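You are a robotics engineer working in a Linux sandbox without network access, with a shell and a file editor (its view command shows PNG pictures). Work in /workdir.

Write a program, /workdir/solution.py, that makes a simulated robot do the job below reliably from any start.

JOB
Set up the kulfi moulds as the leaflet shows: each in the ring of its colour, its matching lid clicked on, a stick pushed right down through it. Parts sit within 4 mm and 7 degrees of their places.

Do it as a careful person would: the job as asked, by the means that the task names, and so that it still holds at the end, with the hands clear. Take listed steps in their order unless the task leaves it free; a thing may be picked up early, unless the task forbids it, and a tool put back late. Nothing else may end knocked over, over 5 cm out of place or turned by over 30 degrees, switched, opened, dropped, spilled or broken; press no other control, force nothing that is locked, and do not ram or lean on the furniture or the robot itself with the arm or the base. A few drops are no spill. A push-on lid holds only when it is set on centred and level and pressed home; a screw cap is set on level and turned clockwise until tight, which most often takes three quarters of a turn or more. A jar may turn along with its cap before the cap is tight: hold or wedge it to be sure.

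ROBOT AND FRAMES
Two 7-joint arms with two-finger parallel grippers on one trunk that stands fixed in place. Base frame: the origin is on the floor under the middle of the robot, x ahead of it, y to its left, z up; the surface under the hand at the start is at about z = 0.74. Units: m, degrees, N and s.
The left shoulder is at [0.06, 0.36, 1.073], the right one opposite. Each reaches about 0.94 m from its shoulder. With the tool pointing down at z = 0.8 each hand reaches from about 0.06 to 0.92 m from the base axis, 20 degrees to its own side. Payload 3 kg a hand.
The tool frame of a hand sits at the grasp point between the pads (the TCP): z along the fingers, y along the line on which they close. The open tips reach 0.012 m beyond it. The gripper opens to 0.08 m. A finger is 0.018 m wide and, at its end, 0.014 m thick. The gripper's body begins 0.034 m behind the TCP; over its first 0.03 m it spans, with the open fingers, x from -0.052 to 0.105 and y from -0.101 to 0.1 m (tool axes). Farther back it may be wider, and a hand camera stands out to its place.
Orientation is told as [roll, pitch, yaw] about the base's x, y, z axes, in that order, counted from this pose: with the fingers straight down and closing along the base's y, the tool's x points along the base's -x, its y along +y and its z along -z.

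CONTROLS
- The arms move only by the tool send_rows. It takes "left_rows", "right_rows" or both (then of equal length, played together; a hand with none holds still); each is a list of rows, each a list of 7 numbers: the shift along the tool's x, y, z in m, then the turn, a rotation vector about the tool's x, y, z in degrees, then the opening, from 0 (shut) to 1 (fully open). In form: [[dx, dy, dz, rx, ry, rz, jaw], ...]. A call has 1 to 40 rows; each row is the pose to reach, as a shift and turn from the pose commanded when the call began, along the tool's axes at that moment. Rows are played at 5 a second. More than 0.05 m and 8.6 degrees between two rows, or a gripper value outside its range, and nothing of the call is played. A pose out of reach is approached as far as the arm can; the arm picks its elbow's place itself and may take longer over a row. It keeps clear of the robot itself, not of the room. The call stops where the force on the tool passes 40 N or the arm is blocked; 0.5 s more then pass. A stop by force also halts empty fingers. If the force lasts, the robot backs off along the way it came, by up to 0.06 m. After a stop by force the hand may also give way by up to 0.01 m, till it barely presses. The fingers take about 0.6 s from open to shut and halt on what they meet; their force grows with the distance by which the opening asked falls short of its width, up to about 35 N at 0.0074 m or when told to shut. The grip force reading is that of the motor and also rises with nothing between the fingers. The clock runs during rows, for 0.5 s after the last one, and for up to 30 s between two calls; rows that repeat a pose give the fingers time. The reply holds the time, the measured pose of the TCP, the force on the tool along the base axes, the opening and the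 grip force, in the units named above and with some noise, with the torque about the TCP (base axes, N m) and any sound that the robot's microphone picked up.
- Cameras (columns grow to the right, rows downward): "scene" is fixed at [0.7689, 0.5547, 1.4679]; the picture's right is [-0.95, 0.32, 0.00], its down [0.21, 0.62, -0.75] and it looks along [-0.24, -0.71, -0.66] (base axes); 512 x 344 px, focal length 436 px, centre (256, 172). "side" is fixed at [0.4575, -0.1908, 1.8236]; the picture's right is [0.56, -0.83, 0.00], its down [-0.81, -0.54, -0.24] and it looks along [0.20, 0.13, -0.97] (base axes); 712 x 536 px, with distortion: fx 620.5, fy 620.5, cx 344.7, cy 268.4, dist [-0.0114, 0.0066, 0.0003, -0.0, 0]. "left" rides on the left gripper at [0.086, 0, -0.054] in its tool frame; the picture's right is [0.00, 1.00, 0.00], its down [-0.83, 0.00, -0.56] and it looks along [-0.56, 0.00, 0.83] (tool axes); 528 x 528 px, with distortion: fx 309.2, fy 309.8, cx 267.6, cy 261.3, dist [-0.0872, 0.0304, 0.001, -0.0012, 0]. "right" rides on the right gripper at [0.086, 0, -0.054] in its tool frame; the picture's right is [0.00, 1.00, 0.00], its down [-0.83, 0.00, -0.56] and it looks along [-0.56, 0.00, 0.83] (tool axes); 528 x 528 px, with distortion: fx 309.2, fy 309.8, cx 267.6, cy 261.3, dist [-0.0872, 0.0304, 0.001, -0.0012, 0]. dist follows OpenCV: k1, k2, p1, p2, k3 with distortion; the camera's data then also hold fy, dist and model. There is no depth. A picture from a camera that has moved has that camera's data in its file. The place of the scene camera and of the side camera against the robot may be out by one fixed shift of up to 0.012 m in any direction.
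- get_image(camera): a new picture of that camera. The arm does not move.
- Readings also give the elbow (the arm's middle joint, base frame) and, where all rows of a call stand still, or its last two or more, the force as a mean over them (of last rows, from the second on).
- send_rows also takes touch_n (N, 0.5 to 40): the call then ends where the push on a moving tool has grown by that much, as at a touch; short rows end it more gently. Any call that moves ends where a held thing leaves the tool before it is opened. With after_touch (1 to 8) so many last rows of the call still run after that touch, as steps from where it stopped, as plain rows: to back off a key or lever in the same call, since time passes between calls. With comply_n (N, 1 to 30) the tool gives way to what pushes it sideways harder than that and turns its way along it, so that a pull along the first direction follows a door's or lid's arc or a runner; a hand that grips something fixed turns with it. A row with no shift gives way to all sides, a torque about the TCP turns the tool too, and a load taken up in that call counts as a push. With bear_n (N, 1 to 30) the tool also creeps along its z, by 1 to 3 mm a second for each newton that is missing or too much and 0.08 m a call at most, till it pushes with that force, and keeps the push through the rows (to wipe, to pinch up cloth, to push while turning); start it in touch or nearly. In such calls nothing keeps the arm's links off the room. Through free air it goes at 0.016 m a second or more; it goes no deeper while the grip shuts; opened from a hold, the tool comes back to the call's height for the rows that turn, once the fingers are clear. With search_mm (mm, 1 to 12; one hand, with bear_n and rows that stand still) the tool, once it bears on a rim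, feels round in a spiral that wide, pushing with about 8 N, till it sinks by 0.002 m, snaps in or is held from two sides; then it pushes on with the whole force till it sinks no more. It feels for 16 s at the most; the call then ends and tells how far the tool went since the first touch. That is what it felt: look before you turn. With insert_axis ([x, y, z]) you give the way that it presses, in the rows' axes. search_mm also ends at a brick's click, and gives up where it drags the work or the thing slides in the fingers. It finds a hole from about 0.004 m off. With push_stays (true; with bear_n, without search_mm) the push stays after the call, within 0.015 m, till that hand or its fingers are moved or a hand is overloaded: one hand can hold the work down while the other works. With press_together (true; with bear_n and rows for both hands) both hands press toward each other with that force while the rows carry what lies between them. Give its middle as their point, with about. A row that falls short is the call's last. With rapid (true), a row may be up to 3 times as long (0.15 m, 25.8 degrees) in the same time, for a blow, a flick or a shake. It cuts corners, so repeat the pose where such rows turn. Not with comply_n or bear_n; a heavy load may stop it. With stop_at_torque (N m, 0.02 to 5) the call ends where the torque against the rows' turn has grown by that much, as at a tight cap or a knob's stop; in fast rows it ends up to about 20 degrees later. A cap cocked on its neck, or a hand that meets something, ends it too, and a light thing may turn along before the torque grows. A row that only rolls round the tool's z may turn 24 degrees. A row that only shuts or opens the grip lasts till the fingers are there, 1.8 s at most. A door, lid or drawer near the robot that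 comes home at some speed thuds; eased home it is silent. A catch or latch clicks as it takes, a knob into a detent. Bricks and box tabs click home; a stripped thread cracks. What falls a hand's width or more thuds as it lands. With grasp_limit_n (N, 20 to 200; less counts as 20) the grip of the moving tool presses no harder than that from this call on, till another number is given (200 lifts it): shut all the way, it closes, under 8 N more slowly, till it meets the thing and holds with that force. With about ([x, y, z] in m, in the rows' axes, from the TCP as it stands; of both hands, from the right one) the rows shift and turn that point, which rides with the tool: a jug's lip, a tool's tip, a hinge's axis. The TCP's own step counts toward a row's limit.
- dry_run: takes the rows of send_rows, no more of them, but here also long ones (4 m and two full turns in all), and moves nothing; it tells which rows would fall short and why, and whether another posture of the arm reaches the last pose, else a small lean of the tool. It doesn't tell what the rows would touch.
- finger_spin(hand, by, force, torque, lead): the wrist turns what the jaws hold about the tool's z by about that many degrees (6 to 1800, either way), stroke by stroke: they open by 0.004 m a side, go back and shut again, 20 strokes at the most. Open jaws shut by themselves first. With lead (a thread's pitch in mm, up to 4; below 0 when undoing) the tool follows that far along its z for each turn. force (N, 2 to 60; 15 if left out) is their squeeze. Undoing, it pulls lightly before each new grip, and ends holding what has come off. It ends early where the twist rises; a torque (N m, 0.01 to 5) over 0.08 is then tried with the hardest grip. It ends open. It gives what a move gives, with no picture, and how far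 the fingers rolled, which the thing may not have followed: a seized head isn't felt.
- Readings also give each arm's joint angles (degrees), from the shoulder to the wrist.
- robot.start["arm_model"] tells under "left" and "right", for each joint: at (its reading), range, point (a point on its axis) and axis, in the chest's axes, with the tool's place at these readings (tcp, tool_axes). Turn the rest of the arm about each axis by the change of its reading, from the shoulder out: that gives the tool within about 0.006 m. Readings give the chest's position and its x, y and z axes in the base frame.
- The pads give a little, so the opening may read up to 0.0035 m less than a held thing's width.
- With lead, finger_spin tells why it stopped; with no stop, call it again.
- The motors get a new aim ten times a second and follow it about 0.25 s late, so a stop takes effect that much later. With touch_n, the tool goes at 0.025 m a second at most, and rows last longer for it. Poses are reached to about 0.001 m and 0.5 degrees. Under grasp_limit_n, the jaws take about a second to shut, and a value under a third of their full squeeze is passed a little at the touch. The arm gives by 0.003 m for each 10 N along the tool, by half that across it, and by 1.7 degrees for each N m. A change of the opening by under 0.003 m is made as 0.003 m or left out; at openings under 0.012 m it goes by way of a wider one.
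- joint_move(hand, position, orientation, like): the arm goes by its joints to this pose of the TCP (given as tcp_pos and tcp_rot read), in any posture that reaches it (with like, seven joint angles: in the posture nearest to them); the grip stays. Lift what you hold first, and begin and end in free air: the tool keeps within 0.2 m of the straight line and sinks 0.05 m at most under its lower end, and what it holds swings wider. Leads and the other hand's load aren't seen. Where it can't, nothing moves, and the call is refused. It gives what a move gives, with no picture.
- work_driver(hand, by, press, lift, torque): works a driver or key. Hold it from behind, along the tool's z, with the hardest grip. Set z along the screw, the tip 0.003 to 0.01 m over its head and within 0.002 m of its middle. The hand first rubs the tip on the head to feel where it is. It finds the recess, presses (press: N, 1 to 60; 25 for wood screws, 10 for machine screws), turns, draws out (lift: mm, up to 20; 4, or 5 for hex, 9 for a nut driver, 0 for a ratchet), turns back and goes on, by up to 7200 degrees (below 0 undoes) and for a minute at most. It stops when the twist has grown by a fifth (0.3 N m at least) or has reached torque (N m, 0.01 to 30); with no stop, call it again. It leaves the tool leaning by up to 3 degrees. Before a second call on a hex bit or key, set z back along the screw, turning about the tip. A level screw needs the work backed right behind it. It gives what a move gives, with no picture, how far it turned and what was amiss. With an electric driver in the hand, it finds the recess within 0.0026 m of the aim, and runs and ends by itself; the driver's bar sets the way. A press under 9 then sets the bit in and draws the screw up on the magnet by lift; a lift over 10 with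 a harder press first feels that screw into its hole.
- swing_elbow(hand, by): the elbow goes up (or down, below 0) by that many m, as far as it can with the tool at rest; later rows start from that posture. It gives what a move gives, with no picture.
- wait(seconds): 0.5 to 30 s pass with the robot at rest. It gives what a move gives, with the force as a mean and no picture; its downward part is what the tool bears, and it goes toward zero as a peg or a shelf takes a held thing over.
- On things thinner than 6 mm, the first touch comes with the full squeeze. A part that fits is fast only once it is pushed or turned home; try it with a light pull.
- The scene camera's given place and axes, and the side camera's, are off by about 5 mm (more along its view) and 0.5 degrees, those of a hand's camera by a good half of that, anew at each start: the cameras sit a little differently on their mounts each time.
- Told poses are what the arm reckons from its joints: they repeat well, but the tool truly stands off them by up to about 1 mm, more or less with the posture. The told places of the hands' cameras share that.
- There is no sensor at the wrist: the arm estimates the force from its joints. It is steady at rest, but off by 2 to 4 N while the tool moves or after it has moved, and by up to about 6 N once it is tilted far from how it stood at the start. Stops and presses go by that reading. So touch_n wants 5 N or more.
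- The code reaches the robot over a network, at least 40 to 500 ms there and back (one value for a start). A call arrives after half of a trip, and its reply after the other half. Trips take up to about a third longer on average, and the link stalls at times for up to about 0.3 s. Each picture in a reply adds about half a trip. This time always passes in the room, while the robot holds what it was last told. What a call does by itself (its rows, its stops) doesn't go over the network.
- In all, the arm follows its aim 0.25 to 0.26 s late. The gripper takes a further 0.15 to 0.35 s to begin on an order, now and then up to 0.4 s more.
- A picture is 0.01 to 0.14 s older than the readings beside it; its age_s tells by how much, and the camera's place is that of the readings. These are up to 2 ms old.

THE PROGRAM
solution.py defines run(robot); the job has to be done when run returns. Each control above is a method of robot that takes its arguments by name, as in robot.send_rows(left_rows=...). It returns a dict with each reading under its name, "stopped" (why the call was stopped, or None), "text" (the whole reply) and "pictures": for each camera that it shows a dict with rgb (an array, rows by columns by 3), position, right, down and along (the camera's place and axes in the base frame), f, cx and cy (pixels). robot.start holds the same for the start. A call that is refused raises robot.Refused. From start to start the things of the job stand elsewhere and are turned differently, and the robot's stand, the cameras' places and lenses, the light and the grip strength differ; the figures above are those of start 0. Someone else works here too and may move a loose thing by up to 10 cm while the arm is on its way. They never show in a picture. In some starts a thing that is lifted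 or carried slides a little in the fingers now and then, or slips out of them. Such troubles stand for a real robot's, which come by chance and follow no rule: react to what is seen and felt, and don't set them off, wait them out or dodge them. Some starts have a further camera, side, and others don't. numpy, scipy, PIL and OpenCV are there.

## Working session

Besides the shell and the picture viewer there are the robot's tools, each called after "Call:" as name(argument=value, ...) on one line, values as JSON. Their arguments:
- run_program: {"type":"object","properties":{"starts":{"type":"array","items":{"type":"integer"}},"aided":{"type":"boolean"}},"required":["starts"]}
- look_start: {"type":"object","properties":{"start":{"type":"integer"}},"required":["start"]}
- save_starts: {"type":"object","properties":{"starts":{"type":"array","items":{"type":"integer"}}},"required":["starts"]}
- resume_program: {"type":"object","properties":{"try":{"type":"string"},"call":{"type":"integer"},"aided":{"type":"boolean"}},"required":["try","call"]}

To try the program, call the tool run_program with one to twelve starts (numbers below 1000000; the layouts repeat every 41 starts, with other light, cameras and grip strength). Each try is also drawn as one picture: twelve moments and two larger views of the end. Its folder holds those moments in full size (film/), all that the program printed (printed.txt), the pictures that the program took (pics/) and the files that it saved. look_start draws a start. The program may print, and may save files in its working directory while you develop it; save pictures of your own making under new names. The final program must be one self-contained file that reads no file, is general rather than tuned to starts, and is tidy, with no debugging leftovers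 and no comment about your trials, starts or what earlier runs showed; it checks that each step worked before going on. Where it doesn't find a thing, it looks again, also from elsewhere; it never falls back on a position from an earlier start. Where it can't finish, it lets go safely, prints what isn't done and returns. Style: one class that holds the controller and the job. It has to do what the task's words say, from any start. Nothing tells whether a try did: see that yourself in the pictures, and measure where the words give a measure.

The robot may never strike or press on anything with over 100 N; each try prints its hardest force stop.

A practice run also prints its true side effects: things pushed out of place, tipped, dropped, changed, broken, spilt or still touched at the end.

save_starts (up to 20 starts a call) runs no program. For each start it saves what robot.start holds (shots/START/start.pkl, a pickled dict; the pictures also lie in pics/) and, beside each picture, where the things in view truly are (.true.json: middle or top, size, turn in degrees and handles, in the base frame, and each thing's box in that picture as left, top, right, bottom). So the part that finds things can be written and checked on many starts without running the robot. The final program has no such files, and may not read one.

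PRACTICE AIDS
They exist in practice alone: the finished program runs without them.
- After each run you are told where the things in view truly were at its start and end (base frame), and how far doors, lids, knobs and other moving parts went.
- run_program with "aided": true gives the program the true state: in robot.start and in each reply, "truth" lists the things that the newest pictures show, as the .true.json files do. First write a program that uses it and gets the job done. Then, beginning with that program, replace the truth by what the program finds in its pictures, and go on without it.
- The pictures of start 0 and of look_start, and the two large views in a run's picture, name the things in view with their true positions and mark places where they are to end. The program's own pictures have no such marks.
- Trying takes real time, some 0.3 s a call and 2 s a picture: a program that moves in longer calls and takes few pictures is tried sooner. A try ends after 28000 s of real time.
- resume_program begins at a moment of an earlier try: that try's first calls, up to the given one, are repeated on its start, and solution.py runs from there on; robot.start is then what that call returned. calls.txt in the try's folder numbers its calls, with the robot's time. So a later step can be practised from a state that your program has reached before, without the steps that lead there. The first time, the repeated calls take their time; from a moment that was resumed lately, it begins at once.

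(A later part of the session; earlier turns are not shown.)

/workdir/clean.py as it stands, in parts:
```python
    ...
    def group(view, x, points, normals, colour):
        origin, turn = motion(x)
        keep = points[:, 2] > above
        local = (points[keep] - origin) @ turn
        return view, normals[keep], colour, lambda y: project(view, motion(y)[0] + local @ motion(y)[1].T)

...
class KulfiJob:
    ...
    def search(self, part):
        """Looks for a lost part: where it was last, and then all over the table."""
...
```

View /workdir/view/looks.png

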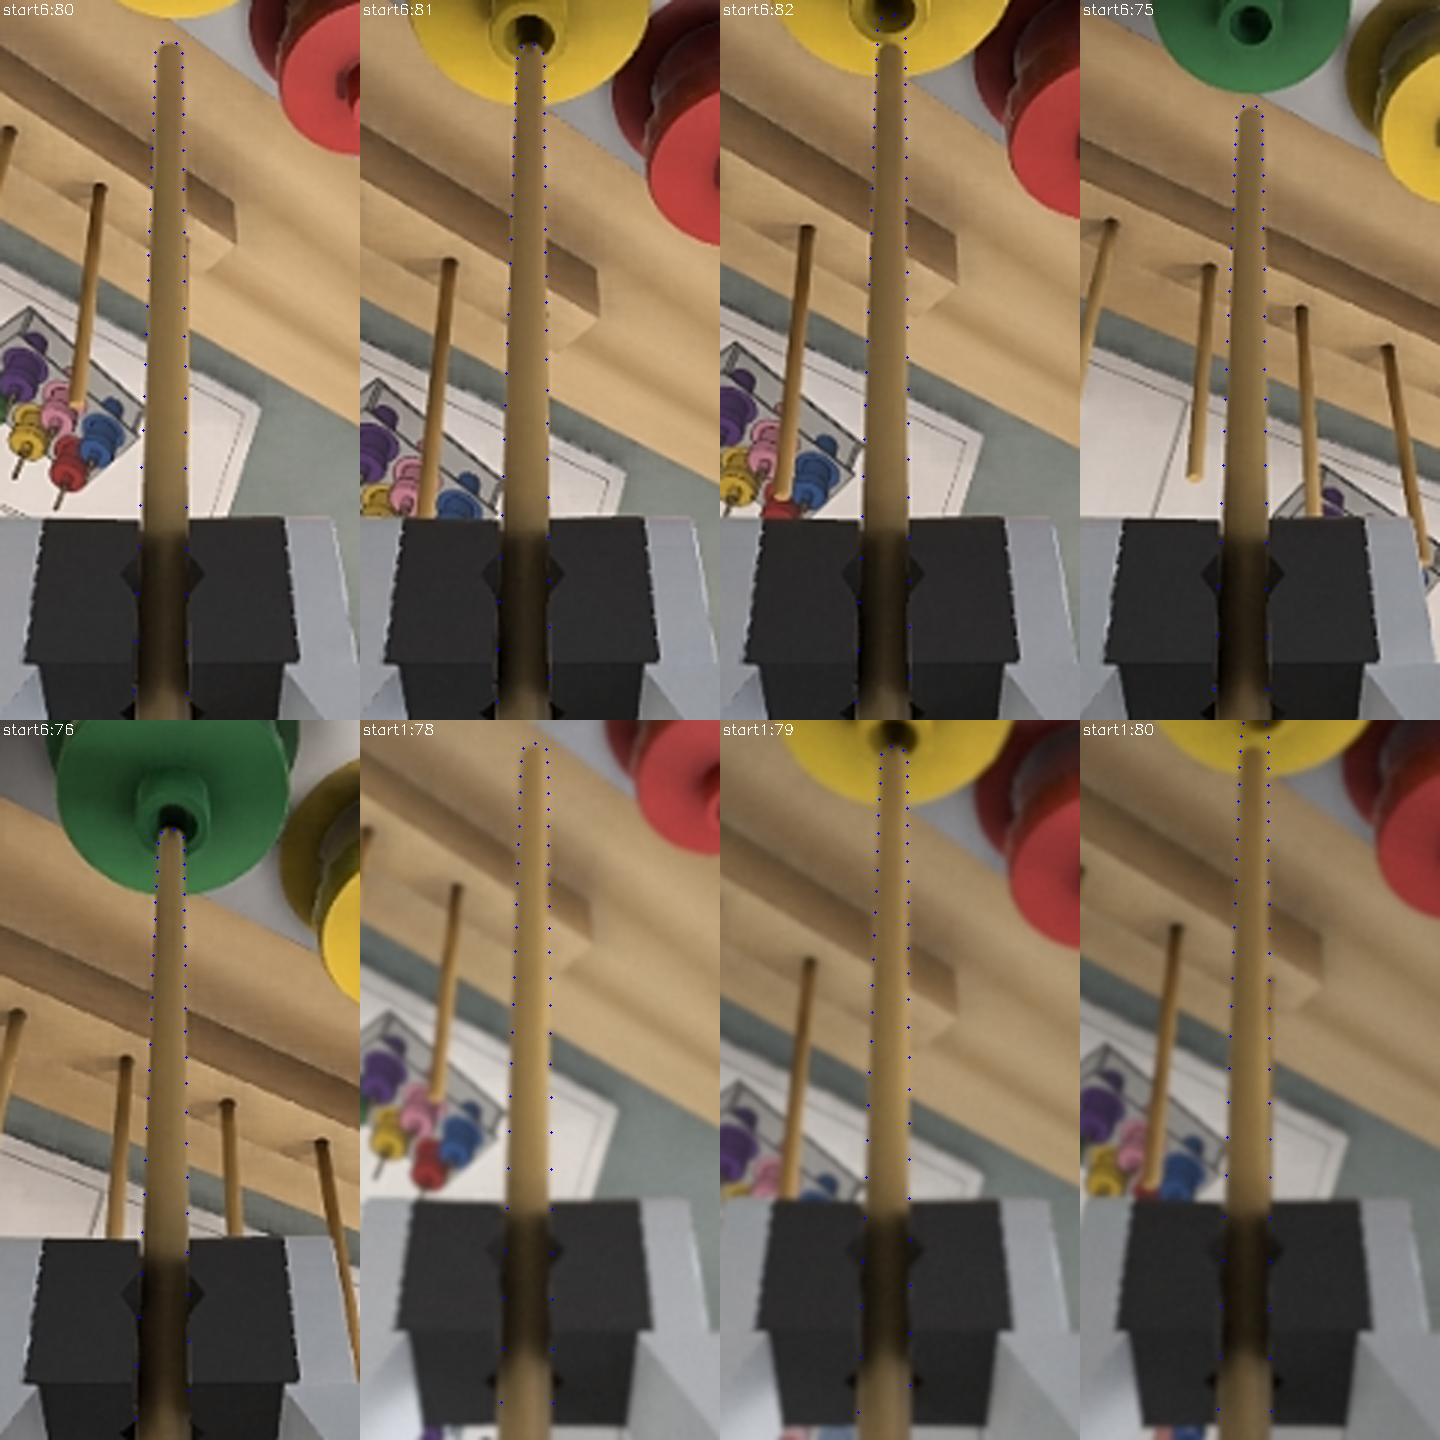

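```bash
cd /workdir; echo == 5; grep -n -B6 -A32 "mould slipped" runs/010_start5/log.txt | cut -c1-215 ; echo; grep -v " send" runs/010_start5/log.txt | awk '/PLAN red ring.s lid/{f=1} f' | head -60 | cut -c1-170
```

```text
== 5
126-SIGHT True support 0.82 purple ring's mould loose [0.7065, 0.1796, 0.7865] lean 0 az 0 err [0.5, -0.4, 0.5] true tilt 0
127- 143.5  send l 12 [0.7074, 0.179, 0.8125] [-20.0, 0.1] F [0.2, -1.2, -0.9] w 0.064 0.0 q [9.0, 42.0, 8.0, 98.0, -8.0, 41.0, 0.0]  7.0  
128- 146.7  send l 5 [0.7077, 0.1791, 0.8129] [-19.9, 0.2] F [0.5, -0.4, 1.6] w 0.0416 16.8 q [9.0, 42.0, 8.0, 98.0, -8.0, 41.0, 0.0]    
129- 148.0  send l 4 [0.7071, 0.1796, 0.8268] [-19.9, 0.2] F [1.1, 0.1, -2.1] w 0.0416 16.4 q [8.0, 40.0, 8.0, 98.0, -7.0, 42.0, 0.0] foot [0.7059, 0.18, 0.7629]   
130- 149.7  send l 5 [0.7076, 0.179, 0.925] [-19.9, 0.2] F [0.9, -0.1, -2.9] w 0.0413 20.8 q [8.0, 31.0, 9.0, 98.0, -6.0, 52.0, -1.0] foot [0.7064, 0.1794, 0.8611]   
131- 150.9  send l 10 [0.6719, 0.0615, 0.9223] [-24.6, 0.0] F [0.2, -1.0, -1.3] w 0.0367 0.0 q [16.0, 33.0, 12.0, 95.0, -8.0, 53.0, 6.0]   STOP stopped in row 5 (left hand): the held thing left the tool; the command
132: 150.9 SETBACK the purple ring's mould slipped out of the fingers
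133- 152.9  send l 7 [0.6872, 0.0668, 0.9386] [13.9, 0.1] F [0.4, -0.9, -2.4] w 0.0799 0.1 q [21.0, 33.0, 5.0, 92.0, -3.0, 56.0, 41.0]    
134- 152.9  look 28 left
135- 156.0  send l 12 [0.6714, 0.0598, 0.9794] [-66.2, 0.2] F [0.8, -1.5, -2.1] w 0.0799 0.1 q [11.0, 29.0, 19.0, 93.0, -10.0, 60.0, -34.0]    
136- 156.0  look 29 left
137- 159.1  send l 12 [0.657, 0.0528, 0.939] [-145.6, -0.1] F [-0.6, 0.1, -0.2] w 0.0799 0.1 q [1.0, 33.0, 31.0, 97.0, -20.0, 56.0, -106.0]    
138- 159.1  look 30 left
139-SEARCHED purple ring's mould loose [0.6834, 0.1171, 0.7865] lean 3 az 121 err [0.4, -1.9, 0.5] true tilt 0 12s
140-PLAN purple ring's mould left top depth 0.024 yaw -90 tilt 0 pitch -3   1.0s
141- 164.5  send l 9 [0.6796, 0.1232, 0.9119] [-90.2, 0.4] F [0.7, -1.3, -0.4] w 0.064 0.0 q [3.0, 32.0, 20.0, 100.0, -13.0, 50.0, -62.0]    
142- 164.5  look 31 left
143-SIGHT True support 0.98 purple ring's mould loose [0.6828, 0.118, 0.7865] lean 0 az 0 err [-0.2, -1.0, 0.5] true tilt 0
144- 166.4  send l 6 [0.6825, 0.1179, 0.8518] [-89.8, -0.1] F [1.1, -0.3, -1.0] w 0.064 0.0 q [5.0, 38.0, 18.0, 99.0, -16.0, 45.0, -59.0]    
145- 166.4  look 32 left
146-SIGHT True support 0.79 purple ring's mould loose [0.6831, 0.1179, 0.7865] lean 0 az 0 err [0.1, -1.1, 0.5] true tilt 0
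147- 169.4  send l 12 [0.6829, 0.1181, 0.8125] [-89.8, -0.1] F [-0.3, -1.0, -1.5] w 0.064 0.1 q [6.0, 42.0, 17.0, 98.0, -17.0, 42.0, -58.0]  7.0  
148- 172.4  send l 5 [0.6833, 0.118, 0.813] [-89.8, -0.1] F [-0.4, -0.1, 0.8] w 0.0416 16.5 q [6.0, 42.0, 17.0, 98.0, -17.0, 42.0, -58.0]    
149- 173.8  send l 4 [0.684, 0.1188, 0.8269] [-89.8, -0.1] F [0.4, -0.7, -0.9] w 0.0416 17.0 q [6.0, 41.0, 17.0, 99.0, -16.0, 43.0, -59.0] foot [0.684, 0.1187, 0.7629]   
150- 175.4  send l 5 [0.6827, 0.1177, 0.9249] [-89.8, -0.1] F [1.0, -0.4, -0.4] w 0.0416 16.7 q [4.0, 31.0, 20.0, 98.0, -13.0, 52.0, -61.0] foot [0.6827, 0.1176, 0.8609]   
151- 177.7  send l 8 [0.6327, -0.0782, 0.924] [-40.2, -0.3] F [1.5, 1.3, -1.0] w 0.0416 16.9 q [27.0, 40.0, 13.0, 82.0, -10.0, 59.0, 3.0] foot [0.6327, -0.0779, 0.86]   
152- 178.7  send l 2 [0.6327, -0.0785, 0.9064] [-40.2, -0.1] F [0.5, -0.5, -0.1] w 0.0416 16.9 q [27.0, 42.0, 13.0, 83.0, -10.0, 57.0, 2.0] foot [0.6325, -0.0788, 0.8424]   
153- 178.7  look 33 left
154-GRIP purple ring's mould support 0.13 dfoot [0.4, -1.0, -0.6] dpitch 0.6 lean 0.9 err [0.3, -1.2, 0.6] true tilt 1
155-ENTRY purple ring's mould True [0.6322, -0.0781, 0.798] moved [-0.5, 0.5, 0.0] 
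156- 180.2  send l 4 [0.6332, -0.0776, 0.8686] [-39.6, 0.8] F [0.2, -1.3, -0.4] w 0.0416 16.7 q [28.0, 44.0, 12.0, 84.0, -11.0, 52.0, 4.0] foot [0.6331, -0.0787, 0.8052]   
157- 180.2  look 34 left
158-GRIP purple ring's mould support 0.14 dfoot [0.0, -0.1, -0.0] dpitch -0.0 lean 0.0 err [-0.1, -0.6, 0.8] true tilt 1
159- 181.5  send l 3 [0.6326, -0.0764, 0.8686] [-39.6, 0.8] F [-0.5, -1.6, -0.8] w 0.0416 17.0 q [28.0, 44.0, 12.0, 85.0, -11.0, 52.0, 4.0] foot [0.6325, -0.0775, 0.8053]   
160- 184.9  send l 16 [0.6323, -0.0767, 0.8191] [-39.6, 0.8] F [-0.6, -0.1, 0.0] w 0.0413 21.0 q [28.0, 49.0, 12.0, 84.0, -12.0, 47.0, 4.0] foot [0.6321, -0.0779, 0.7558] 6.0 STOP stopped in row 14 (left hand): the 
161- 186.5  send l 3 [0.6323, -0.0767, 0.819] [-39.6, 0.8] F [-0.9, 0.0, -0.8] w 0.0564 0.0 q [28.0, 49.0, 12.0, 84.0, -12.0, 47.0, 4.0]    
162- 188.5  send l 7 [0.6318, -0.0769, 0.8891] [-39.6, 0.8] F [0.0, -1.0, -1.6] w 0.0564 0.0 q [28.0, 42.0, 12.0, 85.0, -10.0, 53.0, 3.0]    
163- 188.5  look 35 left
164-SITS purple ring's mould True support 0.94 [-1.0, 0.6, -0.2] lean 0.9 err [0.6, 0.0, 0.3] true tilt 0

PLAN red ring's lid right top depth 0.0115 yaw 10 tilt 0 pitch 0   0.1s
 322.8  look 56 right
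SIGHT True support 0.90 red ring's lid loose [0.6167, -0.289, 0.7617] lean 0 az 0 err [0.7, 1.0, 0.7] true tilt 0
 324.7  look 57 right
SIGHT True support 0.93 red ring's lid loose [0.6174, -0.2888, 0.7617] lean 0 az 0 err [1.4, 1.2, 0.7] true tilt 0
 336.1  look 58 right
GRIP red ring's lid support 0.94 dfoot [0.1, 0.4, -0.7] dpitch -0.3 lean 1.1 err [0.0, 1.9, 0.2] true tilt 1
ENTRY red ring's lid True [0.6997, 0.0602, 0.8296] moved [-0.2, 2.3, -0.2] support 0.86 err [-0.2, 0.5, 0.1] true tilt 0
 337.9  look 59 right
GRIP red ring's lid support 0.80 dfoot [-0.5, 0.2, 0.2] dpitch -0.2 lean 1.5 err [0.5, 2.0, 1.0] true tilt 0
 338.9  look 60 right
GRIP red ring's lid support 0.83 dfoot [0.1, 0.0, -0.1] dpitch -0.0 lean 1.9 err [0.4, 2.2, 0.9] true tilt 1
 340.0  look 61 right
GRIP red ring's lid support 0.83 dfoot [0.0, -0.0, -0.0] dpitch -0.0 lean 1.9 err [0.9, 2.2, 0.9] true tilt 1
 341.1  look 62 right
GRIP red ring's lid support 0.79 dfoot [-0.0, 0.0, 0.0] dpitch 0.1 lean 2.0 err [0.3, 2.0, 0.7] true tilt 0
 341.1 SETBACK the red ring's lid could not be lined up
 343.5  look 63 right
GRIP red ring's lid support 0.92 dfoot [0.4, -0.1, -0.2] dpitch 0.2 lean 1.9 err [-0.1, 1.3, 1.1] true tilt 1
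ENTRY red ring's lid True [0.6996, 0.0606, 0.8294] moved [-0.1, 0.4, -0.1] support 0.88 err [-0.5, 0.6, -0.0] true tilt 0
 345.1  look 64 right
GRIP red ring's lid support 0.89 dfoot [-0.3, 0.1, 0.1] dpitch -0.2 lean 1.8 err [0.2, 1.7, 0.6] true tilt 1
 346.2  look 65 right
GRIP red ring's lid support 0.88 dfoot [0.2, -0.0, -0.1] dpitch 0.0 lean 2.0 err [-0.1, 1.9, 0.8] true tilt 1
 347.3  look 66 right
GRIP red ring's lid support 0.30 dfoot [0.2, -0.1, -0.1] dpitch 0.1 lean 2.5 err [-0.1, 1.0, 1.3] true tilt 1
 348.4  look 67 right
GRIP red ring's lid support 0.85 dfoot [-0.4, 0.1, 0.2] dpitch -0.1 lean 2.7 err [0.9, 1.5, 1.2] true tilt 1
 348.4 SETBACK the red ring's lid could not be lined up
 350.7  look 68 right
GRIP red ring's lid support 0.93 dfoot [0.3, -0.1, -0.2] dpitch 0.2 lean 2.4 err [0.7, 1.1, 0.5] true tilt 1
ENTRY red ring's lid True [0.6998, 0.0603, 0.8294] moved [0.2, -0.2, -0.0] support 0.89 err [-0.5, 0.3, -0.0] true tilt 0
 352.4  look 69 right
GRIP red ring's lid support 0.61 dfoot [-0.3, 0.1, 0.2] dpitch -0.1 lean 2.1 err [0.6, 1.4, 1.1] true tilt 0
 353.6  look 70 right
GRIP red ring's lid support 0.27 dfoot [0.4, -0.1, -0.2] dpitch 0.1 lean 2.0 err [0.1, 1.0, 1.1] true tilt 1
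 354.6  look 71 right
GRIP red ring's lid support 0.57 dfoot [-0.2, 0.1, 0.1] dpitch -0.1 lean 2.0 err [0.7, 1.9, 1.0] true tilt 0
 355.7  look 72 right
GRIP red ring's lid support 0.82 dfoot [-0.1, 0.0, 0.1] dpitch -0.0 lean 2.1 err [0.5, 1.4, 1.0] true tilt 1
 355.7 SETBACK the red ring's lid could not be lined up
ASIDE red ring's lid
 367.5  look 73 right
SIGHT True support 0.95 red ring's lid loose [0.4764, -0.13, 0.7526] lean 0 az 0 err [-0.6, 2.0, 0.7] true tilt 0
PLAN red ring's lid right top depth 0.0115 yaw 30 tilt 0 pitch 0   0.2s
 372.0  look 74 right
SIGHT True support 0.90 red ring's lid loose [0.4778, -0.1304, 0.7526] lean 0 az 0 err [0.8, 1.6, 0.7] true tilt 0
 373.9  look 75 right
SIGHT True support 0.87 red ring's lid loose [0.4784, -0.13, 0.7526] lean 0 az 0 err [1.4, 2.0, 0.7] true tilt 0
 385.1  look 76 right
GRIP red ring's lid support 0.94 dfoot [0.1, 0.5, -0.5] dpitch -0.3 lean 0.9 err [0.2, 1.7, 1.1] true tilt 0
ENTRY red ring's lid True [0.6996, 0.0604, 0.8293] moved [-0.2, 0.1, -0.1] support 0.89 err [-0.7, 0.2, -0.1] true tilt 0
 386.8  look 77 right
GRIP red ring's lid support 0.21 dfoot [0.2, 0.0, -0.2] dpitch -0.0 lean 1.1 err [0.3, 1.1, 1.0] true tilt 0
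BORE red ring's lid True home 0.8456
 402.7  look 78 right
SITS red ring's lid True support 0.83 [0.1, 1.8, 0.3] lean 0.3 err [0.4, 0.9, -0.2] true tilt 0
PLAN purple ring's lid right top depth 0.0115 yaw 10 tilt 0 pitch 0   0.1s
 407.0  look 79 right
SIGHT True support 0.93 purple ring's lid loose [0.7267, -0.279, 0.7617] lean 0 az 0 (no truth)
```

```bash
cd /workdir; for s in 8 9; do echo == $s; grep -B2 -A22 "slipped" runs/010_start$s/log.txt | grep -v " look " | sed -E 's/ q \[[^]]*\]//' | cut -c1-190; done; echo; grep -A40 "ASIDE yellow" runs/010_start8/log.txt | sed -E 's/ q \[[^]]*\]//' | cut -c1-190 | head -20
```

```text
== 8
 435.5  send r 4 [0.6179, -0.2992, 0.7894] [40.0, -0.1] F [1.3, -1.8, -0.8] w 0.0142 30.9 foot [0.6176, -0.2994, 0.7629]   
 437.3  send r 6 [0.6168, -0.2994, 0.897] [40.0, 0.1] F [-0.7, -1.7, -0.5] w 0.0 21.6   STOP stopped in row 6 (right hand): the held thing left the tool; the commanded pose is now the measur
 437.3 SETBACK the blue ring's lid slipped out of the fingers
 439.6  send r 8 [0.6174, -0.283, 0.939] [86.2, 0.0] F [0.4, 0.0, 0.5] w 0.0795 0.1    
 443.0  send r 12 [0.6188, -0.2989, 0.9787] [6.1, -0.0] F [1.0, -1.0, -0.2] w 0.0795 0.1    
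 446.4  send r 12 [0.6213, -0.3162, 0.9392] [-73.9, -0.2] F [0.1, 0.3, 1.7] w 0.0795 0.0    
SEARCHED blue ring's lid loose [0.6167, -0.3006, 0.7626] lean 2 az 63 err [0.7, 0.4, 1.6] true tilt 0 12s
PLAN blue ring's lid right top depth 0.0115 yaw -60 tilt 0 pitch -1   0.2s
 450.3  send r 3 [0.6179, -0.2973, 0.8761] [-60.0, -0.1] F [-0.6, -0.1, 0.7] w 0.036 0.1    
SIGHT True support 0.91 blue ring's lid loose [0.617, -0.3014, 0.7617] lean 0 az 0 err [1.0, -0.4, 0.7] true tilt 0
 452.5  send r 6 [0.6172, -0.3022, 0.8144] [-60.0, -0.1] F [0.6, 0.6, 0.4] w 0.036 0.1    
SIGHT True support 0.79 blue ring's lid loose [0.6173, -0.302, 0.7617] lean 0 az 0 err [1.3, -1.0, 0.7] true tilt 0
 455.9  send r 12 [0.6175, -0.3018, 0.7749] [-60.0, -0.1] F [-0.2, 1.5, 3.2] w 0.036 0.1  7.0  
 458.2  send r 5 [0.6174, -0.3019, 0.7749] [-60.0, -0.1] F [-0.1, 1.4, 3.2] w 0.0142 31.3    
 459.7  send r 4 [0.6173, -0.302, 0.7902] [-60.0, -0.1] F [-0.7, -1.4, -0.5] w 0.0142 31.0 foot [0.6173, -0.302, 0.7643]   
 461.7  send r 6 [0.617, -0.3014, 0.8964] [-60.0, 0.0] F [0.6, 0.0, -0.1] w 0.0142 31.4 foot [0.6171, -0.3014, 0.8705]   
 465.4  send r 15 [0.6313, -0.0413, 0.9203] [39.8, -0.2] F [-0.2, -0.1, 1.0] w 0.0142 31.0 foot [0.6313, -0.0413, 0.8944]   
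GRIP blue ring's lid support 0.65 dfoot [0.7, -0.5, -0.2] dpitch 0.1 lean 1.0 err [1.1, 0.9, 0.1] true tilt 0
ENTRY blue ring's lid True [0.6326, -0.0408, 0.8297] moved [0.2, 0.8, -0.2] support 0.79 err [-0.3, -0.0, 0.2] true tilt 0
== 9
  91.8  send l 4 [0.5282, 0.1223, 0.8272] [-40.1, -0.0] F [2.0, -1.8, 1.1] w 0.042 17.7 foot [0.5279, 0.1224, 0.763]   
  93.2  send l 5 [0.5278, 0.1227, 0.9033] [-40.1, 0.2] F [0.7, -1.2, 1.1] w 0.0301 0.1   STOP stopped in row 4 (left hand): the held thing left the tool; the commanded pose is now the measur
  93.2 SETBACK the yellow ring's mould slipped out of the fingers
  95.5  send l 9 [0.5437, 0.127, 0.9392] [13.2, -0.1] F [-1.6, -2.9, 2.6] w 0.0801 0.1    
  98.6  send l 12 [0.5287, 0.1204, 0.9789] [-66.9, -0.0] F [1.2, -1.1, 1.3] w 0.0801 0.1    
 101.7  send l 12 [0.5136, 0.1137, 0.9392] [-147.2, 0.0] F [-2.9, -1.1, 3.3] w 0.0801 0.1    
SEARCHED yellow ring's mould loose [0.5272, 0.1218, 0.7864] lean 0 az -4 err [-0.8, -0.2, 0.4] true tilt 0 9s
PLAN yellow ring's mould left top depth 0.024 yaw -30 tilt 0 pitch 0   0.9s
 108.1  send l 17 [0.528, 0.1222, 0.9124] [-29.7, 0.1] F [-1.3, -0.4, 3.1] w 0.064 0.0    
SIGHT True support 0.86 yellow ring's mould loose [0.5279, 0.1217, 0.7865] lean 0 az 0 err [-0.1, -0.3, 0.5] true tilt 0
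 110.0  send l 6 [0.5279, 0.1211, 0.8513] [-29.8, -0.4] F [0.1, -0.5, 3.2] w 0.064 0.0    
SIGHT True support 0.73 yellow ring's mould loose [0.5274, 0.1216, 0.7865] lean 0 az 0 err [-0.6, -0.4, 0.5] true tilt 0
 113.1  send l 12 [0.5273, 0.1215, 0.8123] [-29.8, -0.4] F [-0.9, -1.4, 4.0] w 0.064 0.0  7.0  
 115.8  send l 5 [0.5273, 0.1212, 0.8126] [-29.8, -0.4] F [-0.1, -1.6, 2.6] w 0.042 18.5    
 117.2  send l 4 [0.5274, 0.1215, 0.8271] [-29.8, -0.4] F [0.2, -1.4, 0.6] w 0.042 17.9 foot [0.5273, 0.1215, 0.7635]   
 118.8  send l 5 [0.5269, 0.1217, 0.9182] [-29.8, -0.4] F [0.3, -1.5, 3.0] w 0.042 17.8 foot [0.5268, 0.1217, 0.8546]   
 121.0  send l 8 [0.6493, -0.0605, 0.9176] [-40.3, -0.1] F [-1.4, 0.1, 0.8] w 0.042 18.0 foot [0.6495, -0.0607, 0.854]   
 122.0  send l 2 [0.6495, -0.0603, 0.9065] [-40.2, -0.5] F [0.6, -1.0, 1.4] w 0.042 17.6 foot [0.6491, -0.0604, 0.8429]   
GRIP yellow ring's mould support 0.12 dfoot [-0.0, 1.0, -0.7] dpitch 0.5 lean 0.0 err [0.0, -0.1, 0.1] true tilt 1
--
 417.1  send r 6 [0.5261, -0.2738, 0.8965] [10.1, 0.1] F [0.4, -0.5, -0.3] w 0.0141 31.2 foot [0.5267, -0.2737, 0.8705]   
 418.4  send r 10 [0.5458, -0.1768, 0.9044] [20.3, -0.0] F [0.6, -0.6, 0.1] w 0.0 22.7   STOP stopped in row 4 (right hand): the held thing left the tool; the commanded pose is now the measu
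 418.4 SETBACK the blue ring's lid slipped out of the fingers
 421.3  send r 12 [0.5544, -0.1922, 0.9392] [-59.2, 0.2] F [1.0, 0.1, -2.5] w 0.0801 0.0    
 424.4  send r 12 [0.5489, -0.175, 0.9787] [20.6, -0.2] F [0.2, -1.4, -0.8] w 0.0801 0.0    
 427.5  send r 12 [0.5434, -0.1604, 0.9388] [100.6, 0.1] F [0.6, -1.0, -0.6] w 0.0801 0.0    
SEARCHED blue ring's lid loose [0.538, -0.2184, 0.7626] lean 1 az -56 err [-0.0, -0.4, 1.6] true tilt 0 11s
PLAN blue ring's lid right top depth 0.0115 yaw 40 tilt 0 pitch -0   0.1s
 431.9  send r 10 [0.538, -0.2197, 0.8768] [39.9, 0.1] F [2.8, -0.9, 0.2] w 0.0356 0.1    
SIGHT True support 0.95 blue ring's lid loose [0.5381, -0.2181, 0.7617] lean 0 az 0 err [0.1, -0.1, 0.7] true tilt 0
 433.8  send r 6 [0.5383, -0.2185, 0.8147] [40.0, -0.1] F [-0.1, -1.6, -2.3] w 0.0356 0.1    
SIGHT True support 0.96 blue ring's lid loose [0.5383, -0.218, 0.7617] lean 0 az 0 err [0.3, -0.0, 0.7] true tilt 0
 436.8  send r 12 [0.5385, -0.2176, 0.7752] [40.0, -0.1] F [0.6, -0.4, 0.2] w 0.0356 0.0  7.0  
 438.8  send r 5 [0.5385, -0.2176, 0.7752] [40.0, -0.1] F [0.7, -0.4, 0.3] w 0.0139 31.0    
 440.1  send r 4 [0.5381, -0.2179, 0.7898] [40.0, -0.1] F [1.7, -0.4, 1.3] w 0.0139 30.6 foot [0.5378, -0.2182, 0.7636]   
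 442.0  send r 6 [0.5392, -0.2177, 0.8973] [40.0, -0.1] F [0.6, -1.8, -0.8] w 0.0139 31.2 foot [0.5389, -0.218, 0.8711]   
 444.3  send r 9 [0.5817, 0.0081, 0.9208] [40.0, -0.1] F [0.8, -0.5, -0.6] w 0.0139 31.0 foot [0.5813, 0.0079, 0.8946]   
GRIP blue ring's lid support 0.75 dfoot [0.4, 0.0, -0.4] dpitch -0.4 lean 0.0 err [0.7, -0.6, 0.9] true tilt 0
ENTRY blue ring's lid True [0.5824, 0.0081, 0.8299] moved [0.8, 0.8, 0.0] support 0.79 err [-0.4, 0.1, 0.4] true tilt 0

ASIDE yellow ring's stick
 553.0  send r 16 [0.4753, -0.1096, 0.9884] [121.2, 25.9] F [-0.9, -0.8, 0.7] w 0.0049 30.8 foot [0.4764, -0.1098, 0.8773]   
 555.0  send r 6 [0.4742, -0.1095, 0.8857] [121.2, 26.3] F [-0.7, 2.6, 0.3] w 0.0049 31.1 foot [0.4744, -0.1093, 0.7746]   
 558.0  send r 12 [0.4744, -0.1094, 0.8462] [121.2, 26.3] F [1.4, -1.0, 0.7] w 0.0049 30.7 foot [0.4746, -0.1092, 0.7351] 6.0  
 559.7  send r 3 [0.4744, -0.1095, 0.8463] [121.2, 26.3] F [1.3, -1.2, 0.6] w 0.022 0.1    
 561.9  send r 7 [0.4744, -0.1096, 0.9157] [121.2, 26.3] F [0.0, 2.1, 0.0] w 0.022 0.0    
 561.9  look 93 right
SIGHT False support 0.00 yellow ring's stick lost [0.4749, -0.1092, 0.7976] lean 0 az 1 err [-5.1, 32.8, 55.6] true tilt 90
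  CHANGED loose [0.4746, -0.1092, 0.7351] -> yellow ring's stick lost [0.4749, -0.1092, 0.7976] lean 0 az 1 err [-5.1, 32.8, 55.6] true tilt 90
 563.9  send r 5 [0.4694, -0.0932, 0.9396] [110.9, -0.2] F [-0.2, -1.8, 1.1] w 0.08 0.0    
 563.9  look 94 right
 567.3  send r 12 [0.4769, -0.1082, 0.9783] [31.2, 0.3] F [-0.2, -1.4, -0.5] w 0.08 0.0    
 567.3  look 95 right
 570.7  send r 12 [0.4852, -0.1221, 0.9387] [-48.8, -0.0] F [0.5, -0.8, -0.4] w 0.08 0.0    
 570.7  look 96 right
 574.2  send r 11 [0.7956, -0.0684, 0.939] [-37.3, -0.1] F [0.1, -1.0, 1.8] w 0.08 0.0    
 574.2  look 97 right
 577.6  send r 12 [0.7833, -0.0564, 0.9795] [42.8, 0.1] F [-2.3, 0.3, 1.2] w 0.08 0.1    
 577.6  look 98 right
 581.0  send r 12 [0.7728, -0.0441, 0.9391] [122.6, -0.2] F [1.3, -0.6, -0.5] w 0.08 0.2    
```

```bash
cd /workdir; for s in 1 2 5 6 8 9; do echo == $s; grep -E "SEARCHED|PLAN.*BASE| look " runs/010_start$s/log.txt | awk '/ look /{l=$3; next} {print "after look " l ": " $0}' | cut -c1-190 | head -14; done
```

```text
== 1
after look 92: SEARCHED yellow ring's stick loose [0.6869, 0.0763, 0.8002] lean 34 az -127 err [-2.1, 0.3, -0.8] true tilt 36 10s
after look 92: PLAN yellow ring's stick right BASE depth 0.025 yaw 53 tilt 0 pitch 146 rev  1.6s
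after look 97: SEARCHED yellow ring's stick loose [0.6887, 0.076, 0.8012] lean 36 az -130 err [-0.3, -0.0, 0.2] true tilt 36 10s
after look 97: PLAN yellow ring's stick right BASE depth 0.025 yaw 50 tilt 0 pitch 144 rev  1.3s
after look 99: PLAN yellow ring's stick right BASE depth 0.025 yaw 49 tilt 0 pitch 144   1.3s
after look 104: SEARCHED yellow ring's stick loose [0.6891, 0.0753, 0.8009] lean 36 az -130 err [-0.9, 0.3, -0.1] true tilt 36 9s
after look 104: PLAN yellow ring's stick right BASE depth 0.025 yaw 50 tilt 0 pitch 144 rev  1.3s
after look 109: SEARCHED yellow ring's stick loose [0.689, 0.0756, 0.8014] lean 36 az -129 err [-1.0, 0.6, 0.4] true tilt 36 9s
after look 109: PLAN yellow ring's stick right BASE depth 0.025 yaw 51 tilt 0 pitch 144 rev  1.1s
after look 111: PLAN yellow ring's stick right BASE depth 0.025 yaw 51 tilt 0 pitch 144   1.1s
after look 113: PLAN yellow ring's stick right BASE depth 0.025 yaw 51 tilt 0 pitch 144   1.1s
after look 117: SEARCHED yellow ring's stick loose [0.7328, 0.0391, 0.7503] lean 90 az -84 err [-0.2, -0.9, -0.7] true tilt 90 9s
after look 158: SEARCHED yellow ring's mould loose [0.9043, -0.0435, 0.7864] lean 124 az -7 err [255.3, -82.5, -8.6] true tilt 20 82s
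after look 170: SEARCHED yellow ring's lid loose [0.6492, 0.0552, 0.8355] lean 25 az 105 err [0.2, 2.2, 1.5] true tilt 20 53s
== 2
after look 95: SEARCHED yellow ring's stick loose [0.7358, -0.0827, 0.747] lean 93 az -103 err [0.8, 0.3, -4.0] true tilt 90 20s
== 5
after look 30: SEARCHED purple ring's mould loose [0.6834, 0.1171, 0.7865] lean 3 az 121 err [0.4, -1.9, 0.5] true tilt 0 12s
after look 112: SEARCHED yellow ring's stick loose [0.7309, 0.0259, 0.8129] lean 36 az -136 err [-6.1, -4.1, 11.9] true tilt 36 9s
after look 114: PLAN yellow ring's stick right BASE depth 0.025 yaw 58 tilt 0 pitch 143 rev  1.1s
after look 119: SEARCHED yellow ring's stick loose [0.7367, 0.0319, 0.801] lean 36 az -136 err [-0.3, 0.9, -0.0] true tilt 36 8s
after look 119: PLAN yellow ring's stick right BASE depth 0.025 yaw 44 tilt 0 pitch 144 rev  1.3s
after look 127: SEARCHED yellow ring's stick loose [0.8569, -0.0455, 0.8115] lean 0 az -111 err [40.9, -15.5, 0.5] true tilt 0 9s
after look 137: SEARCHED yellow ring's stick loose [0.9144, -0.1018, 0.7999] lean 41 az 153 err [98.4, -71.8, -11.1] true tilt 0 30s
after look 137: PLAN yellow ring's stick right BASE depth 0.025 yaw 173 tilt -28 pitch 191 rev  0.6s
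after look 150: SEARCHED yellow ring's stick loose [0.8328, 0.0479, 0.7702] lean 90 az -90 err [16.8, -2.1, -40.8] true tilt 0 38s
after look 154: SEARCHED red ring's stick loose [0.8154, -0.0287, 0.8115] lean 0 az -122 err [-0.6, 1.3, 0.5] true tilt 0 8s
after look 210: SEARCHED yellow ring's mould lost [0.7009, -0.0092, 0.7925] lean 2 az 46 err [1.9, 1.8, -2.5] true tilt 13 145s
after look 225: SEARCHED yellow ring's mould loose [0.703, 0.0035, 0.8357] lean 125 az -83 err [4.0, 14.5, 40.7] true tilt 13 63s
after look 258: SEARCHED yellow ring's lid lost [0.7003, -0.01, 0.8334] lean 0 az -19 err [-2.7, -7.0, -1.6] true tilt 13 146s
after look 291: SEARCHED yellow ring's lid lost [0.7003, -0.01, 0.8334] lean 0 az -19 err [-2.7, -7.0, -1.6] true tilt 13 155s
== 6
after look 98: SEARCHED yellow ring's stick loose [0.7825, 0.0942, 0.7594] lean 90 az 90 err [16.5, -5.8, -51.6] true tilt 0 22s
== 8
after look 70: SEARCHED blue ring's lid loose [0.6167, -0.3006, 0.7626] lean 2 az 63 err [0.7, 0.4, 1.6] true tilt 0 12s
after look 99: SEARCHED yellow ring's stick loose [0.7817, -0.0581, 0.8115] lean 0 az 105 err [-34.3, -8.1, 0.5] true tilt 0 18s
after look 106: SEARCHED yellow ring's stick loose [0.8059, -0.057, 0.763] lean 90 az 90 err [-10.1, -7.0, -48.0] true tilt 0 18s
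== 9
after look 20: SEARCHED yellow ring's mould loose [0.5272, 0.1218, 0.7864] lean 0 az -4 err [-0.8, -0.2, 0.4] true tilt 0 9s
after look 75: SEARCHED blue ring's lid loose [0.538, -0.2184, 0.7626] lean 1 az -56 err [-0.0, -0.4, 1.6] true tilt 0 11s
after look 105: SEARCHED yellow ring's stick loose [0.686, -0.0343, 0.8018] lean 32 az -157 err [0.0, -0.3, -1.2] true tilt 32 9s
after look 105: PLAN yellow ring's stick right BASE depth 0.025 yaw 43 tilt 0 pitch 150 rev  1.1s
after look 110: SEARCHED yellow ring's stick loose [0.686, -0.0344, 0.8027] lean 32 az -157 err [-0.0, -0.4, -0.3] true tilt 32 9s
after look 110: PLAN yellow ring's stick right BASE depth 0.025 yaw 53 tilt 0 pitch 152 rev  1.3s
after look 126: SEARCHED yellow ring's stick loose [0.6898, -0.0216, 0.7556] lean 87 az 89 err [-76.2, 18.4, -55.4] true tilt 0 19s
```

```bash
cd /workdir; awk '/PLAN green ring.s stick/{f=1} /PLAN red ring.s stick/{f=0} f' runs/010_start7/log.txt | sed -E 's/ q \[[^]]*\]//' | cut -c1-170 | grep -v " look " | head -32; echo; awk '/PLAN yellow ring.s stick/{f=1} f' runs/010_start1/log.txt | sed -E 's/ q \[[^]]*\]//' | cut -c1-190 | awk '/look 89/{f=1} f' | head -62
```

```text
PLAN green ring's stick right top depth 0.027 yaw 40 tilt 0 pitch -0   0.1s
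 451.4  send r 9 [0.7644, -0.0609, 0.9585] [40.0, -0.3] F [-0.9, -0.8, 1.0] w 0.0215 0.0    
SIGHT True support 0.83 green ring's stick loose [0.7661, -0.06, 0.8115] lean 0 az -172 err [0.1, 0.0, 0.5] true tilt 0
 453.4  send r 5 [0.7664, -0.0599, 0.8986] [40.0, -0.2] F [-1.1, -1.8, 0.3] w 0.0215 0.1    
SIGHT True support 0.91 green ring's stick loose [0.7659, -0.0597, 0.8115] lean 0 az -103 err [-0.1, 0.3, 0.5] true tilt 0
 456.7  send r 12 [0.7662, -0.0596, 0.8592] [40.0, -0.1] F [-0.9, -1.4, 0.3] w 0.0215 0.1  7.0  
 458.8  send r 5 [0.7662, -0.0596, 0.8592] [40.0, -0.1] F [-0.9, -1.4, 0.3] w 0.005 28.2    
 460.9  send r 7 [0.7659, -0.0594, 0.8989] [40.0, -0.2] F [0.0, -0.3, -0.7] w 0.005 28.2 foot [0.766, -0.06, 0.7887]   
 462.6  send r 5 [0.7656, -0.06, 0.9885] [40.0, -0.2] F [-2.4, -0.6, -0.3] w 0.005 28.5 foot [0.7651, -0.0599, 0.8783]   
 464.3  send r 5 [0.6511, -0.0276, 1.0016] [30.0, -0.1] F [-0.8, -1.0, 0.7] w 0.005 27.9 foot [0.651, -0.0277, 0.8914]   
GRIP green ring's stick support 0.71 dfoot [-0.5, -0.2, -0.5] dpitch -0.0 lean 0.6 err [0.3, 0.2, 0.0] true tilt 0
ENTRY green ring's stick True [0.6507, -0.0272, 0.8464] moved [0.0, 0.1, -0.1] support 0.78 err [0.7, -0.2, -0.2] true tilt 0
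 466.1  send r 4 [0.6505, -0.0269, 0.9625] [30.0, -0.1] F [-1.5, -2.0, 1.2] w 0.005 28.3 foot [0.6509, -0.0269, 0.8528]   
GRIP green ring's stick support 0.82 dfoot [-0.5, -0.0, 0.1] dpitch -0.1 lean 0.8 err [0.3, 0.2, 0.2] true tilt 0
 467.6  send r 3 [0.6499, -0.0278, 0.9627] [30.0, -0.1] F [-0.4, -2.1, 0.7] w 0.005 28.0 foot [0.6508, -0.0276, 0.8528]   
 469.4  send r 7 [0.6502, -0.0273, 0.9508] [30.0, -0.1] F [-1.2, -0.5, 2.3] w 0.005 28.0 foot [0.6511, -0.0271, 0.8409] 6.0 STOP stopped in row 5 (right hand): the force 
 472.9  send r 14 [0.6505, -0.0273, 0.9095] [30.0, 0.1] F [-1.4, -1.3, 8.6] w 0.005 28.0 foot [0.6517, -0.0269, 0.7996]   
 476.0  send r 12 [0.6504, -0.0273, 0.8707] [30.1, 0.1] F [-2.2, 0.1, 8.9] w 0.005 28.1 foot [0.6516, -0.0269, 0.7608]   
 477.3  send r 3 [0.6505, -0.0275, 0.8679] [30.1, 0.1] F [-3.7, 0.5, 8.7] w 0.005 28.7 foot [0.6517, -0.0271, 0.758]   
 478.6  send r 3 [0.6506, -0.0273, 0.8679] [30.0, 0.1] F [-4.8, -1.7, 14.9] w 0.005 28.1 foot [0.6519, -0.027, 0.758]   
 480.0  send r 4 [0.6503, -0.0274, 0.8679] [30.0, 0.2] F [-1.9, -0.2, 5.4] w 0.005 28.4 foot [0.6518, -0.027, 0.758]   
 481.3  send r 3 [0.65, -0.0279, 0.8679] [30.0, -0.1] F [-2.2, 1.0, 2.3] w 0.005 27.6 foot [0.6509, -0.0277, 0.758]   
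BORE green ring's stick True home 0.8679
 483.0  send r 3 [0.65, -0.0279, 0.8679] [30.0, -0.1] F [-2.0, 1.1, 1.8] w 0.0198 0.1    
 485.1  send r 7 [0.6496, -0.0273, 0.938] [30.0, -0.1] F [-0.7, 1.1, -0.8] w 0.0198 0.2    
SITS green ring's stick True support 0.82 [-0.1, 0.2, -0.0] lean 0.2 err [-0.2, -0.2, 0.5] true tilt 0
PLAN yellow ring's stick right top depth 0.027 yaw 40 tilt 7 pitch 7   0.2s
 487.2  send r 5 [0.764, -0.021, 0.9593] [39.9, 6.9] F [-2.2, -1.8, 0.6] w 0.0228 0.1    
SIGHT True support 0.67 yellow ring's stick loose [0.7657, -0.0196, 0.8115] lean 0 az -93 err [-0.3, 0.4, 0.5] true tilt 0
 489.2  send r 5 [0.7661, -0.0199, 0.9005] [39.9, 6.9] F [-1.9, -0.6, 1.1] w 0.0228 0.0    
SIGHT True support 0.86 yellow ring's stick loose [0.7659, -0.0196, 0.8115] lean 0 az -81 err [-0.1, 0.4, 0.5] true tilt 0
 492.8  send r 13 [0.7661, -0.0196, 0.8598] [39.9, 6.9] F [-1.6, -1.4, 0.8] w 0.0228 0.0  7.0  

 527.3  look 89 right
GRIP yellow ring's stick support 0.46 dfoot [-1.3, 0.1, 0.8] dpitch -0.6 lean 0.3 err [-6.4, -7.0, -0.7] true tilt 13
 529.0  send r 3 [0.6504, 0.0401, 0.9637] [49.8, 19.8] F [-2.0, 0.3, 1.7] w 0.005 39.1 foot [0.6507, 0.0416, 0.8527]   
 531.0  send r 7 [0.6503, 0.0398, 0.947] [49.8, 19.8] F [-0.6, 1.4, 2.9] w 0.005 39.0 foot [0.6506, 0.0413, 0.836] 6.0  
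 534.5  send r 14 [0.6505, 0.0407, 0.9022] [49.8, 20.2] F [1.4, 3.2, 2.2] w 0.0046 38.7 foot [0.6512, 0.043, 0.7912]   
 537.3  send r 10 [0.6497, 0.04, 0.8705] [49.8, 19.8] F [-0.4, 0.2, 1.7] w 0.0046 38.9 foot [0.65, 0.0415, 0.7595]   
 538.5  send r 3 [0.6499, 0.0403, 0.8684] [49.8, 20.1] F [1.0, 1.8, 4.2] w 0.0046 38.9 foot [0.6506, 0.0423, 0.7574]   
 539.8  send r 3 [0.6507, 0.0402, 0.8672] [49.8, 20.4] F [1.8, 2.4, 5.6] w 0.0046 38.6 foot [0.6518, 0.0426, 0.7562]   
 541.1  send r 3 [0.6511, 0.0402, 0.8649] [49.8, 20.5] F [1.7, 2.5, 6.4] w 0.0046 38.8 foot [0.6524, 0.0427, 0.7539]   
 542.4  send r 3 [0.6516, 0.0401, 0.8624] [49.8, 20.6] F [3.3, 2.2, 7.1] w 0.0046 39.0 foot [0.6531, 0.0427, 0.7514]   
 543.7  send r 3 [0.6519, 0.0401, 0.8603] [49.7, 20.7] F [4.1, 2.4, 8.0] w 0.0046 38.7 foot [0.6536, 0.0427, 0.7493]   
 545.0  send r 3 [0.6518, 0.0397, 0.8577] [49.6, 20.6] F [4.1, 1.7, 8.7] w 0.0046 39.0 foot [0.6534, 0.0422, 0.7467]   
 546.4  send r 3 [0.6516, 0.0395, 0.8563] [49.7, 20.7] F [3.7, 1.3, 11.5] w 0.0046 38.9 foot [0.6532, 0.0423, 0.7453]   
 547.7  send r 3 [0.6517, 0.0397, 0.8558] [49.7, 20.8] F [2.6, 0.8, 16.1] w 0.0046 39.4 foot [0.6533, 0.0427, 0.7448]   
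 549.2  send r 4 [0.6513, 0.0396, 0.8562] [49.8, 20.6] F [4.7, 2.1, 7.4] w 0.0046 38.8 foot [0.6528, 0.0422, 0.7452]   
 550.5  send r 3 [0.6513, 0.0397, 0.8564] [49.8, 20.2] F [2.7, 0.8, 5.9] w 0.0046 38.9 foot [0.6521, 0.0418, 0.7454]   
 551.9  send r 3 [0.6509, 0.0397, 0.8566] [49.8, 20.1] F [2.8, 0.9, 4.4] w 0.0046 39.3 foot [0.6516, 0.0417, 0.7456]   
BORE yellow ring's stick False home 0.8690
 553.4  send r 3 [0.6502, 0.0382, 0.8568] [49.7, 20.1] F [0.8, -2.4, 5.5] w 0.0195 0.0    
 555.5  send r 7 [0.6496, 0.0399, 0.9255] [49.8, 20.1] F [0.1, 0.1, 2.0] w 0.0198 0.1    
 555.5 SETBACK the yellow ring's stick is not surely home
PRESS_HOME yellow ring's stick loose [0.6514, 0.0405, 0.8081] lean 1 az -100 err [0.4, 68.5, -11.9] true tilt 0
 557.3  send r 5 [0.6546, 0.0418, 0.9128] [30.0, -0.4] F [-0.7, -0.2, 2.1] w 0.0 30.5    
 559.6  send r 8 [0.6547, 0.0415, 0.8912] [30.0, -0.3] F [-1.3, 0.8, 1.7] w 0.0 30.5  6.0  
 560.9  send r 3 [0.6547, 0.0414, 0.8883] [30.0, -0.3] F [-2.1, 0.9, 2.6] w 0.0 30.7    
 562.2  send r 3 [0.6547, 0.0416, 0.8853] [30.0, -0.3] F [-2.3, 0.7, 2.8] w 0.0 30.1    
 563.5  send r 3 [0.6546, 0.0415, 0.8825] [30.0, -0.3] F [-2.2, 1.2, 2.3] w 0.0 30.1    
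 564.8  send r 3 [0.6548, 0.0416, 0.8796] [30.0, -0.3] F [-1.9, 0.5, 2.4] w 0.0 31.0    
 566.1  send r 3 [0.6547, 0.0418, 0.8762] [30.0, -0.3] F [-2.1, 0.3, 1.8] w 0.0 30.7    
 567.5  send r 3 [0.6547, 0.0416, 0.8732] [30.0, -0.3] F [-2.2, 0.4, 2.6] w 0.0 30.2    
 568.8  send r 3 [0.6547, 0.0418, 0.8704] [30.0, -0.3] F [-1.8, 0.9, 2.5] w 0.0 30.7    
 570.1  send r 3 [0.6548, 0.0418, 0.8674] [30.0, -0.3] F [-1.8, 0.3, 2.5] w 0.0 30.5    
 571.4  send r 3 [0.6547, 0.0418, 0.8642] [30.0, -0.3] F [-1.1, -0.3, 1.8] w 0.0 30.3    
 572.7  send r 3 [0.6547, 0.0418, 0.8612] [30.0, -0.3] F [-0.9, -0.7, 1.6] w 0.0 30.3    
 574.0  send r 3 [0.655, 0.0421, 0.86] [30.0, -0.3] F [-1.5, -0.4, 4.7] w 0.0 29.6    
 575.3  send r 3 [0.6555, 0.0419, 0.8598] [30.0, -0.1] F [-1.8, 0.0, 9.7] w 0.0 30.4    
 576.6  send r 3 [0.6555, 0.0418, 0.86] [30.0, -0.2] F [-1.5, 0.5, 5.8] w 0.0 30.3    
BORE yellow ring's stick False home 0.8950
 578.5  send r 6 [0.6549, 0.0417, 0.8982] [30.0, -0.3] F [-1.5, -0.1, 2.2] w 0.0 30.4    
 578.5 SETBACK the yellow ring's stick did not go home
 580.2  send r 2 [0.6544, 0.0413, 0.9127] [30.0, -0.3] F [-1.2, 0.8, 1.6] w 0.0795 0.1    
 583.3  send r 12 [0.6638, 0.029, 0.9391] [-45.9, -0.3] F [-1.6, 0.7, 3.0] w 0.0795 0.0    
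 583.3  look 90 right
 586.7  send r 12 [0.653, 0.0416, 0.9784] [34.2, 0.1] F [-1.9, 0.9, 2.3] w 0.0795 0.0    
 586.7  look 91 right
 590.2  send r 12 [0.6448, 0.0557, 0.9394] [114.3, 0.2] F [-1.4, 0.3, 2.0] w 0.0795 0.1    
 590.2  look 92 right
SEARCHED yellow ring's stick loose [0.6869, 0.0763, 0.8002] lean 34 az -127 err [-2.1, 0.3, -0.8] true tilt 36 10s
PLAN yellow ring's stick right BASE depth 0.025 yaw 53 tilt 0 pitch 146 rev  1.6s
 595.5  send r 10 [0.6694, 0.0546, 0.9451] [52.7, 0.2] F [-0.9, -0.2, 2.7] w 0.0257 0.1    
 595.5  look 93 right
SIGHT True support 0.64 yellow ring's stick loose [0.6858, 0.0727, 0.7996] lean 146 az 52 err [-3.2, -3.3, -1.4] true tilt 36
 597.8  send r 6 [0.669, 0.0508, 0.884] [52.8, -0.4] F [-0.4, -0.3, 2.1] w 0.0257 0.1    
 597.8  look 94 right
SIGHT False support 0.00 yellow ring's stick lost [0.6858, 0.0727, 0.7996] lean 146 az 52 err [-3.2, -3.3, -1.4] true tilt 36
  CHANGED loose [0.6644, 0.0455, 0.8517] -> yellow ring's stick lost [0.6858, 0.0727, 0.7996] lean 146 az 52 err [-3.2, -3.3, -1.4] true tilt 36
 601.2  send r 12 [0.7009, 0.0654, 0.9396] [-25.2, -0.2] F [-1.3, 0.8, 1.6] w 0.0795 0.1    
 601.2  look 95 right
 604.6  send r 12 [0.6871, 0.0742, 0.9787] [54.7, 0.2] F [-0.9, 0.5, 1.7] w 0.0795 0.0    
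 604.6  look 96 right
 608.0  send r 12 [0.6743, 0.085, 0.9392] [134.7, -0.2] F [-1.0, 0.7, 1.5] w 0.0795 0.0    
 608.0  look 97 right
```

```bash
cd /workdir; cat > tools/stickf.py <<'E'
import re,sys,glob
for run in sorted(glob.glob(sys.argv[1])):
    L=open(run+'/log.txt').read().split('\n'); out=[]
    for i,l in enumerate(L):
        if l.startswith('BORE') and 'stick' in l:
            j=i
            while not L[j].startswith(('GRIP','PRESS')): j-=1
            rows=[r for r in L[j:i] if ' send' in r]
            F=[float(re.search(r'F \[[^,]*, [^,]*, ([^\]]*)\]',r).group(1)) for r in rows]
            k=[n for n,r in enumerate(rows) if ' 6.0 ' in r][0]
            out.append('%s%s %.0f,%.0f'%('S' if 'STOP' in rows[k] else '-', '' if 'True' in l else '!',F[k+1],F[k+2]))
    print(run[-8:],' | '.join(out))
E
python3 tools/stickf.py 'runs/0[01][90]*'
```

```text
9_start0 - 4,6 | S 8,9 | S 10,8 | S 10,10 | S 9,9 | S 10,10
9_start3 - 4,6 | S 8,8 | S 9,9 | S 8,7 | S 9,10 | S 6,6
0_start1 - 8,7 | -! 2,2 | -! 3,3 | S 7,7 | S 9,9 | S 10,11 | S 6,5
0_start2 S 7,6 | -! -1,20 | -! -2,-1 | S 6,6 | - 2,2 | S 5,6 | - 4,4
0_start4 S 8,6 | - 5,5 | S 10,11 | - 6,6 | - 9,9 | S 11,11
0_start5 S 7,7 | -! 2,2 | -! -0,-1 | S 8,8 | - 4,4 | S 8,8 | S 7,8Traceback (most recent call last):
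  File "/workdir/tools/stickf.py", line 11, in <module>
    out.append('%s%s %.0f,%.0f'%('S' if 'STOP' in rows[k] else '-', '' if 'True' in l else '!',F[k+1],F[k+2]))
                                                                                                      ~^^^^^
IndexError: list index out of range
```

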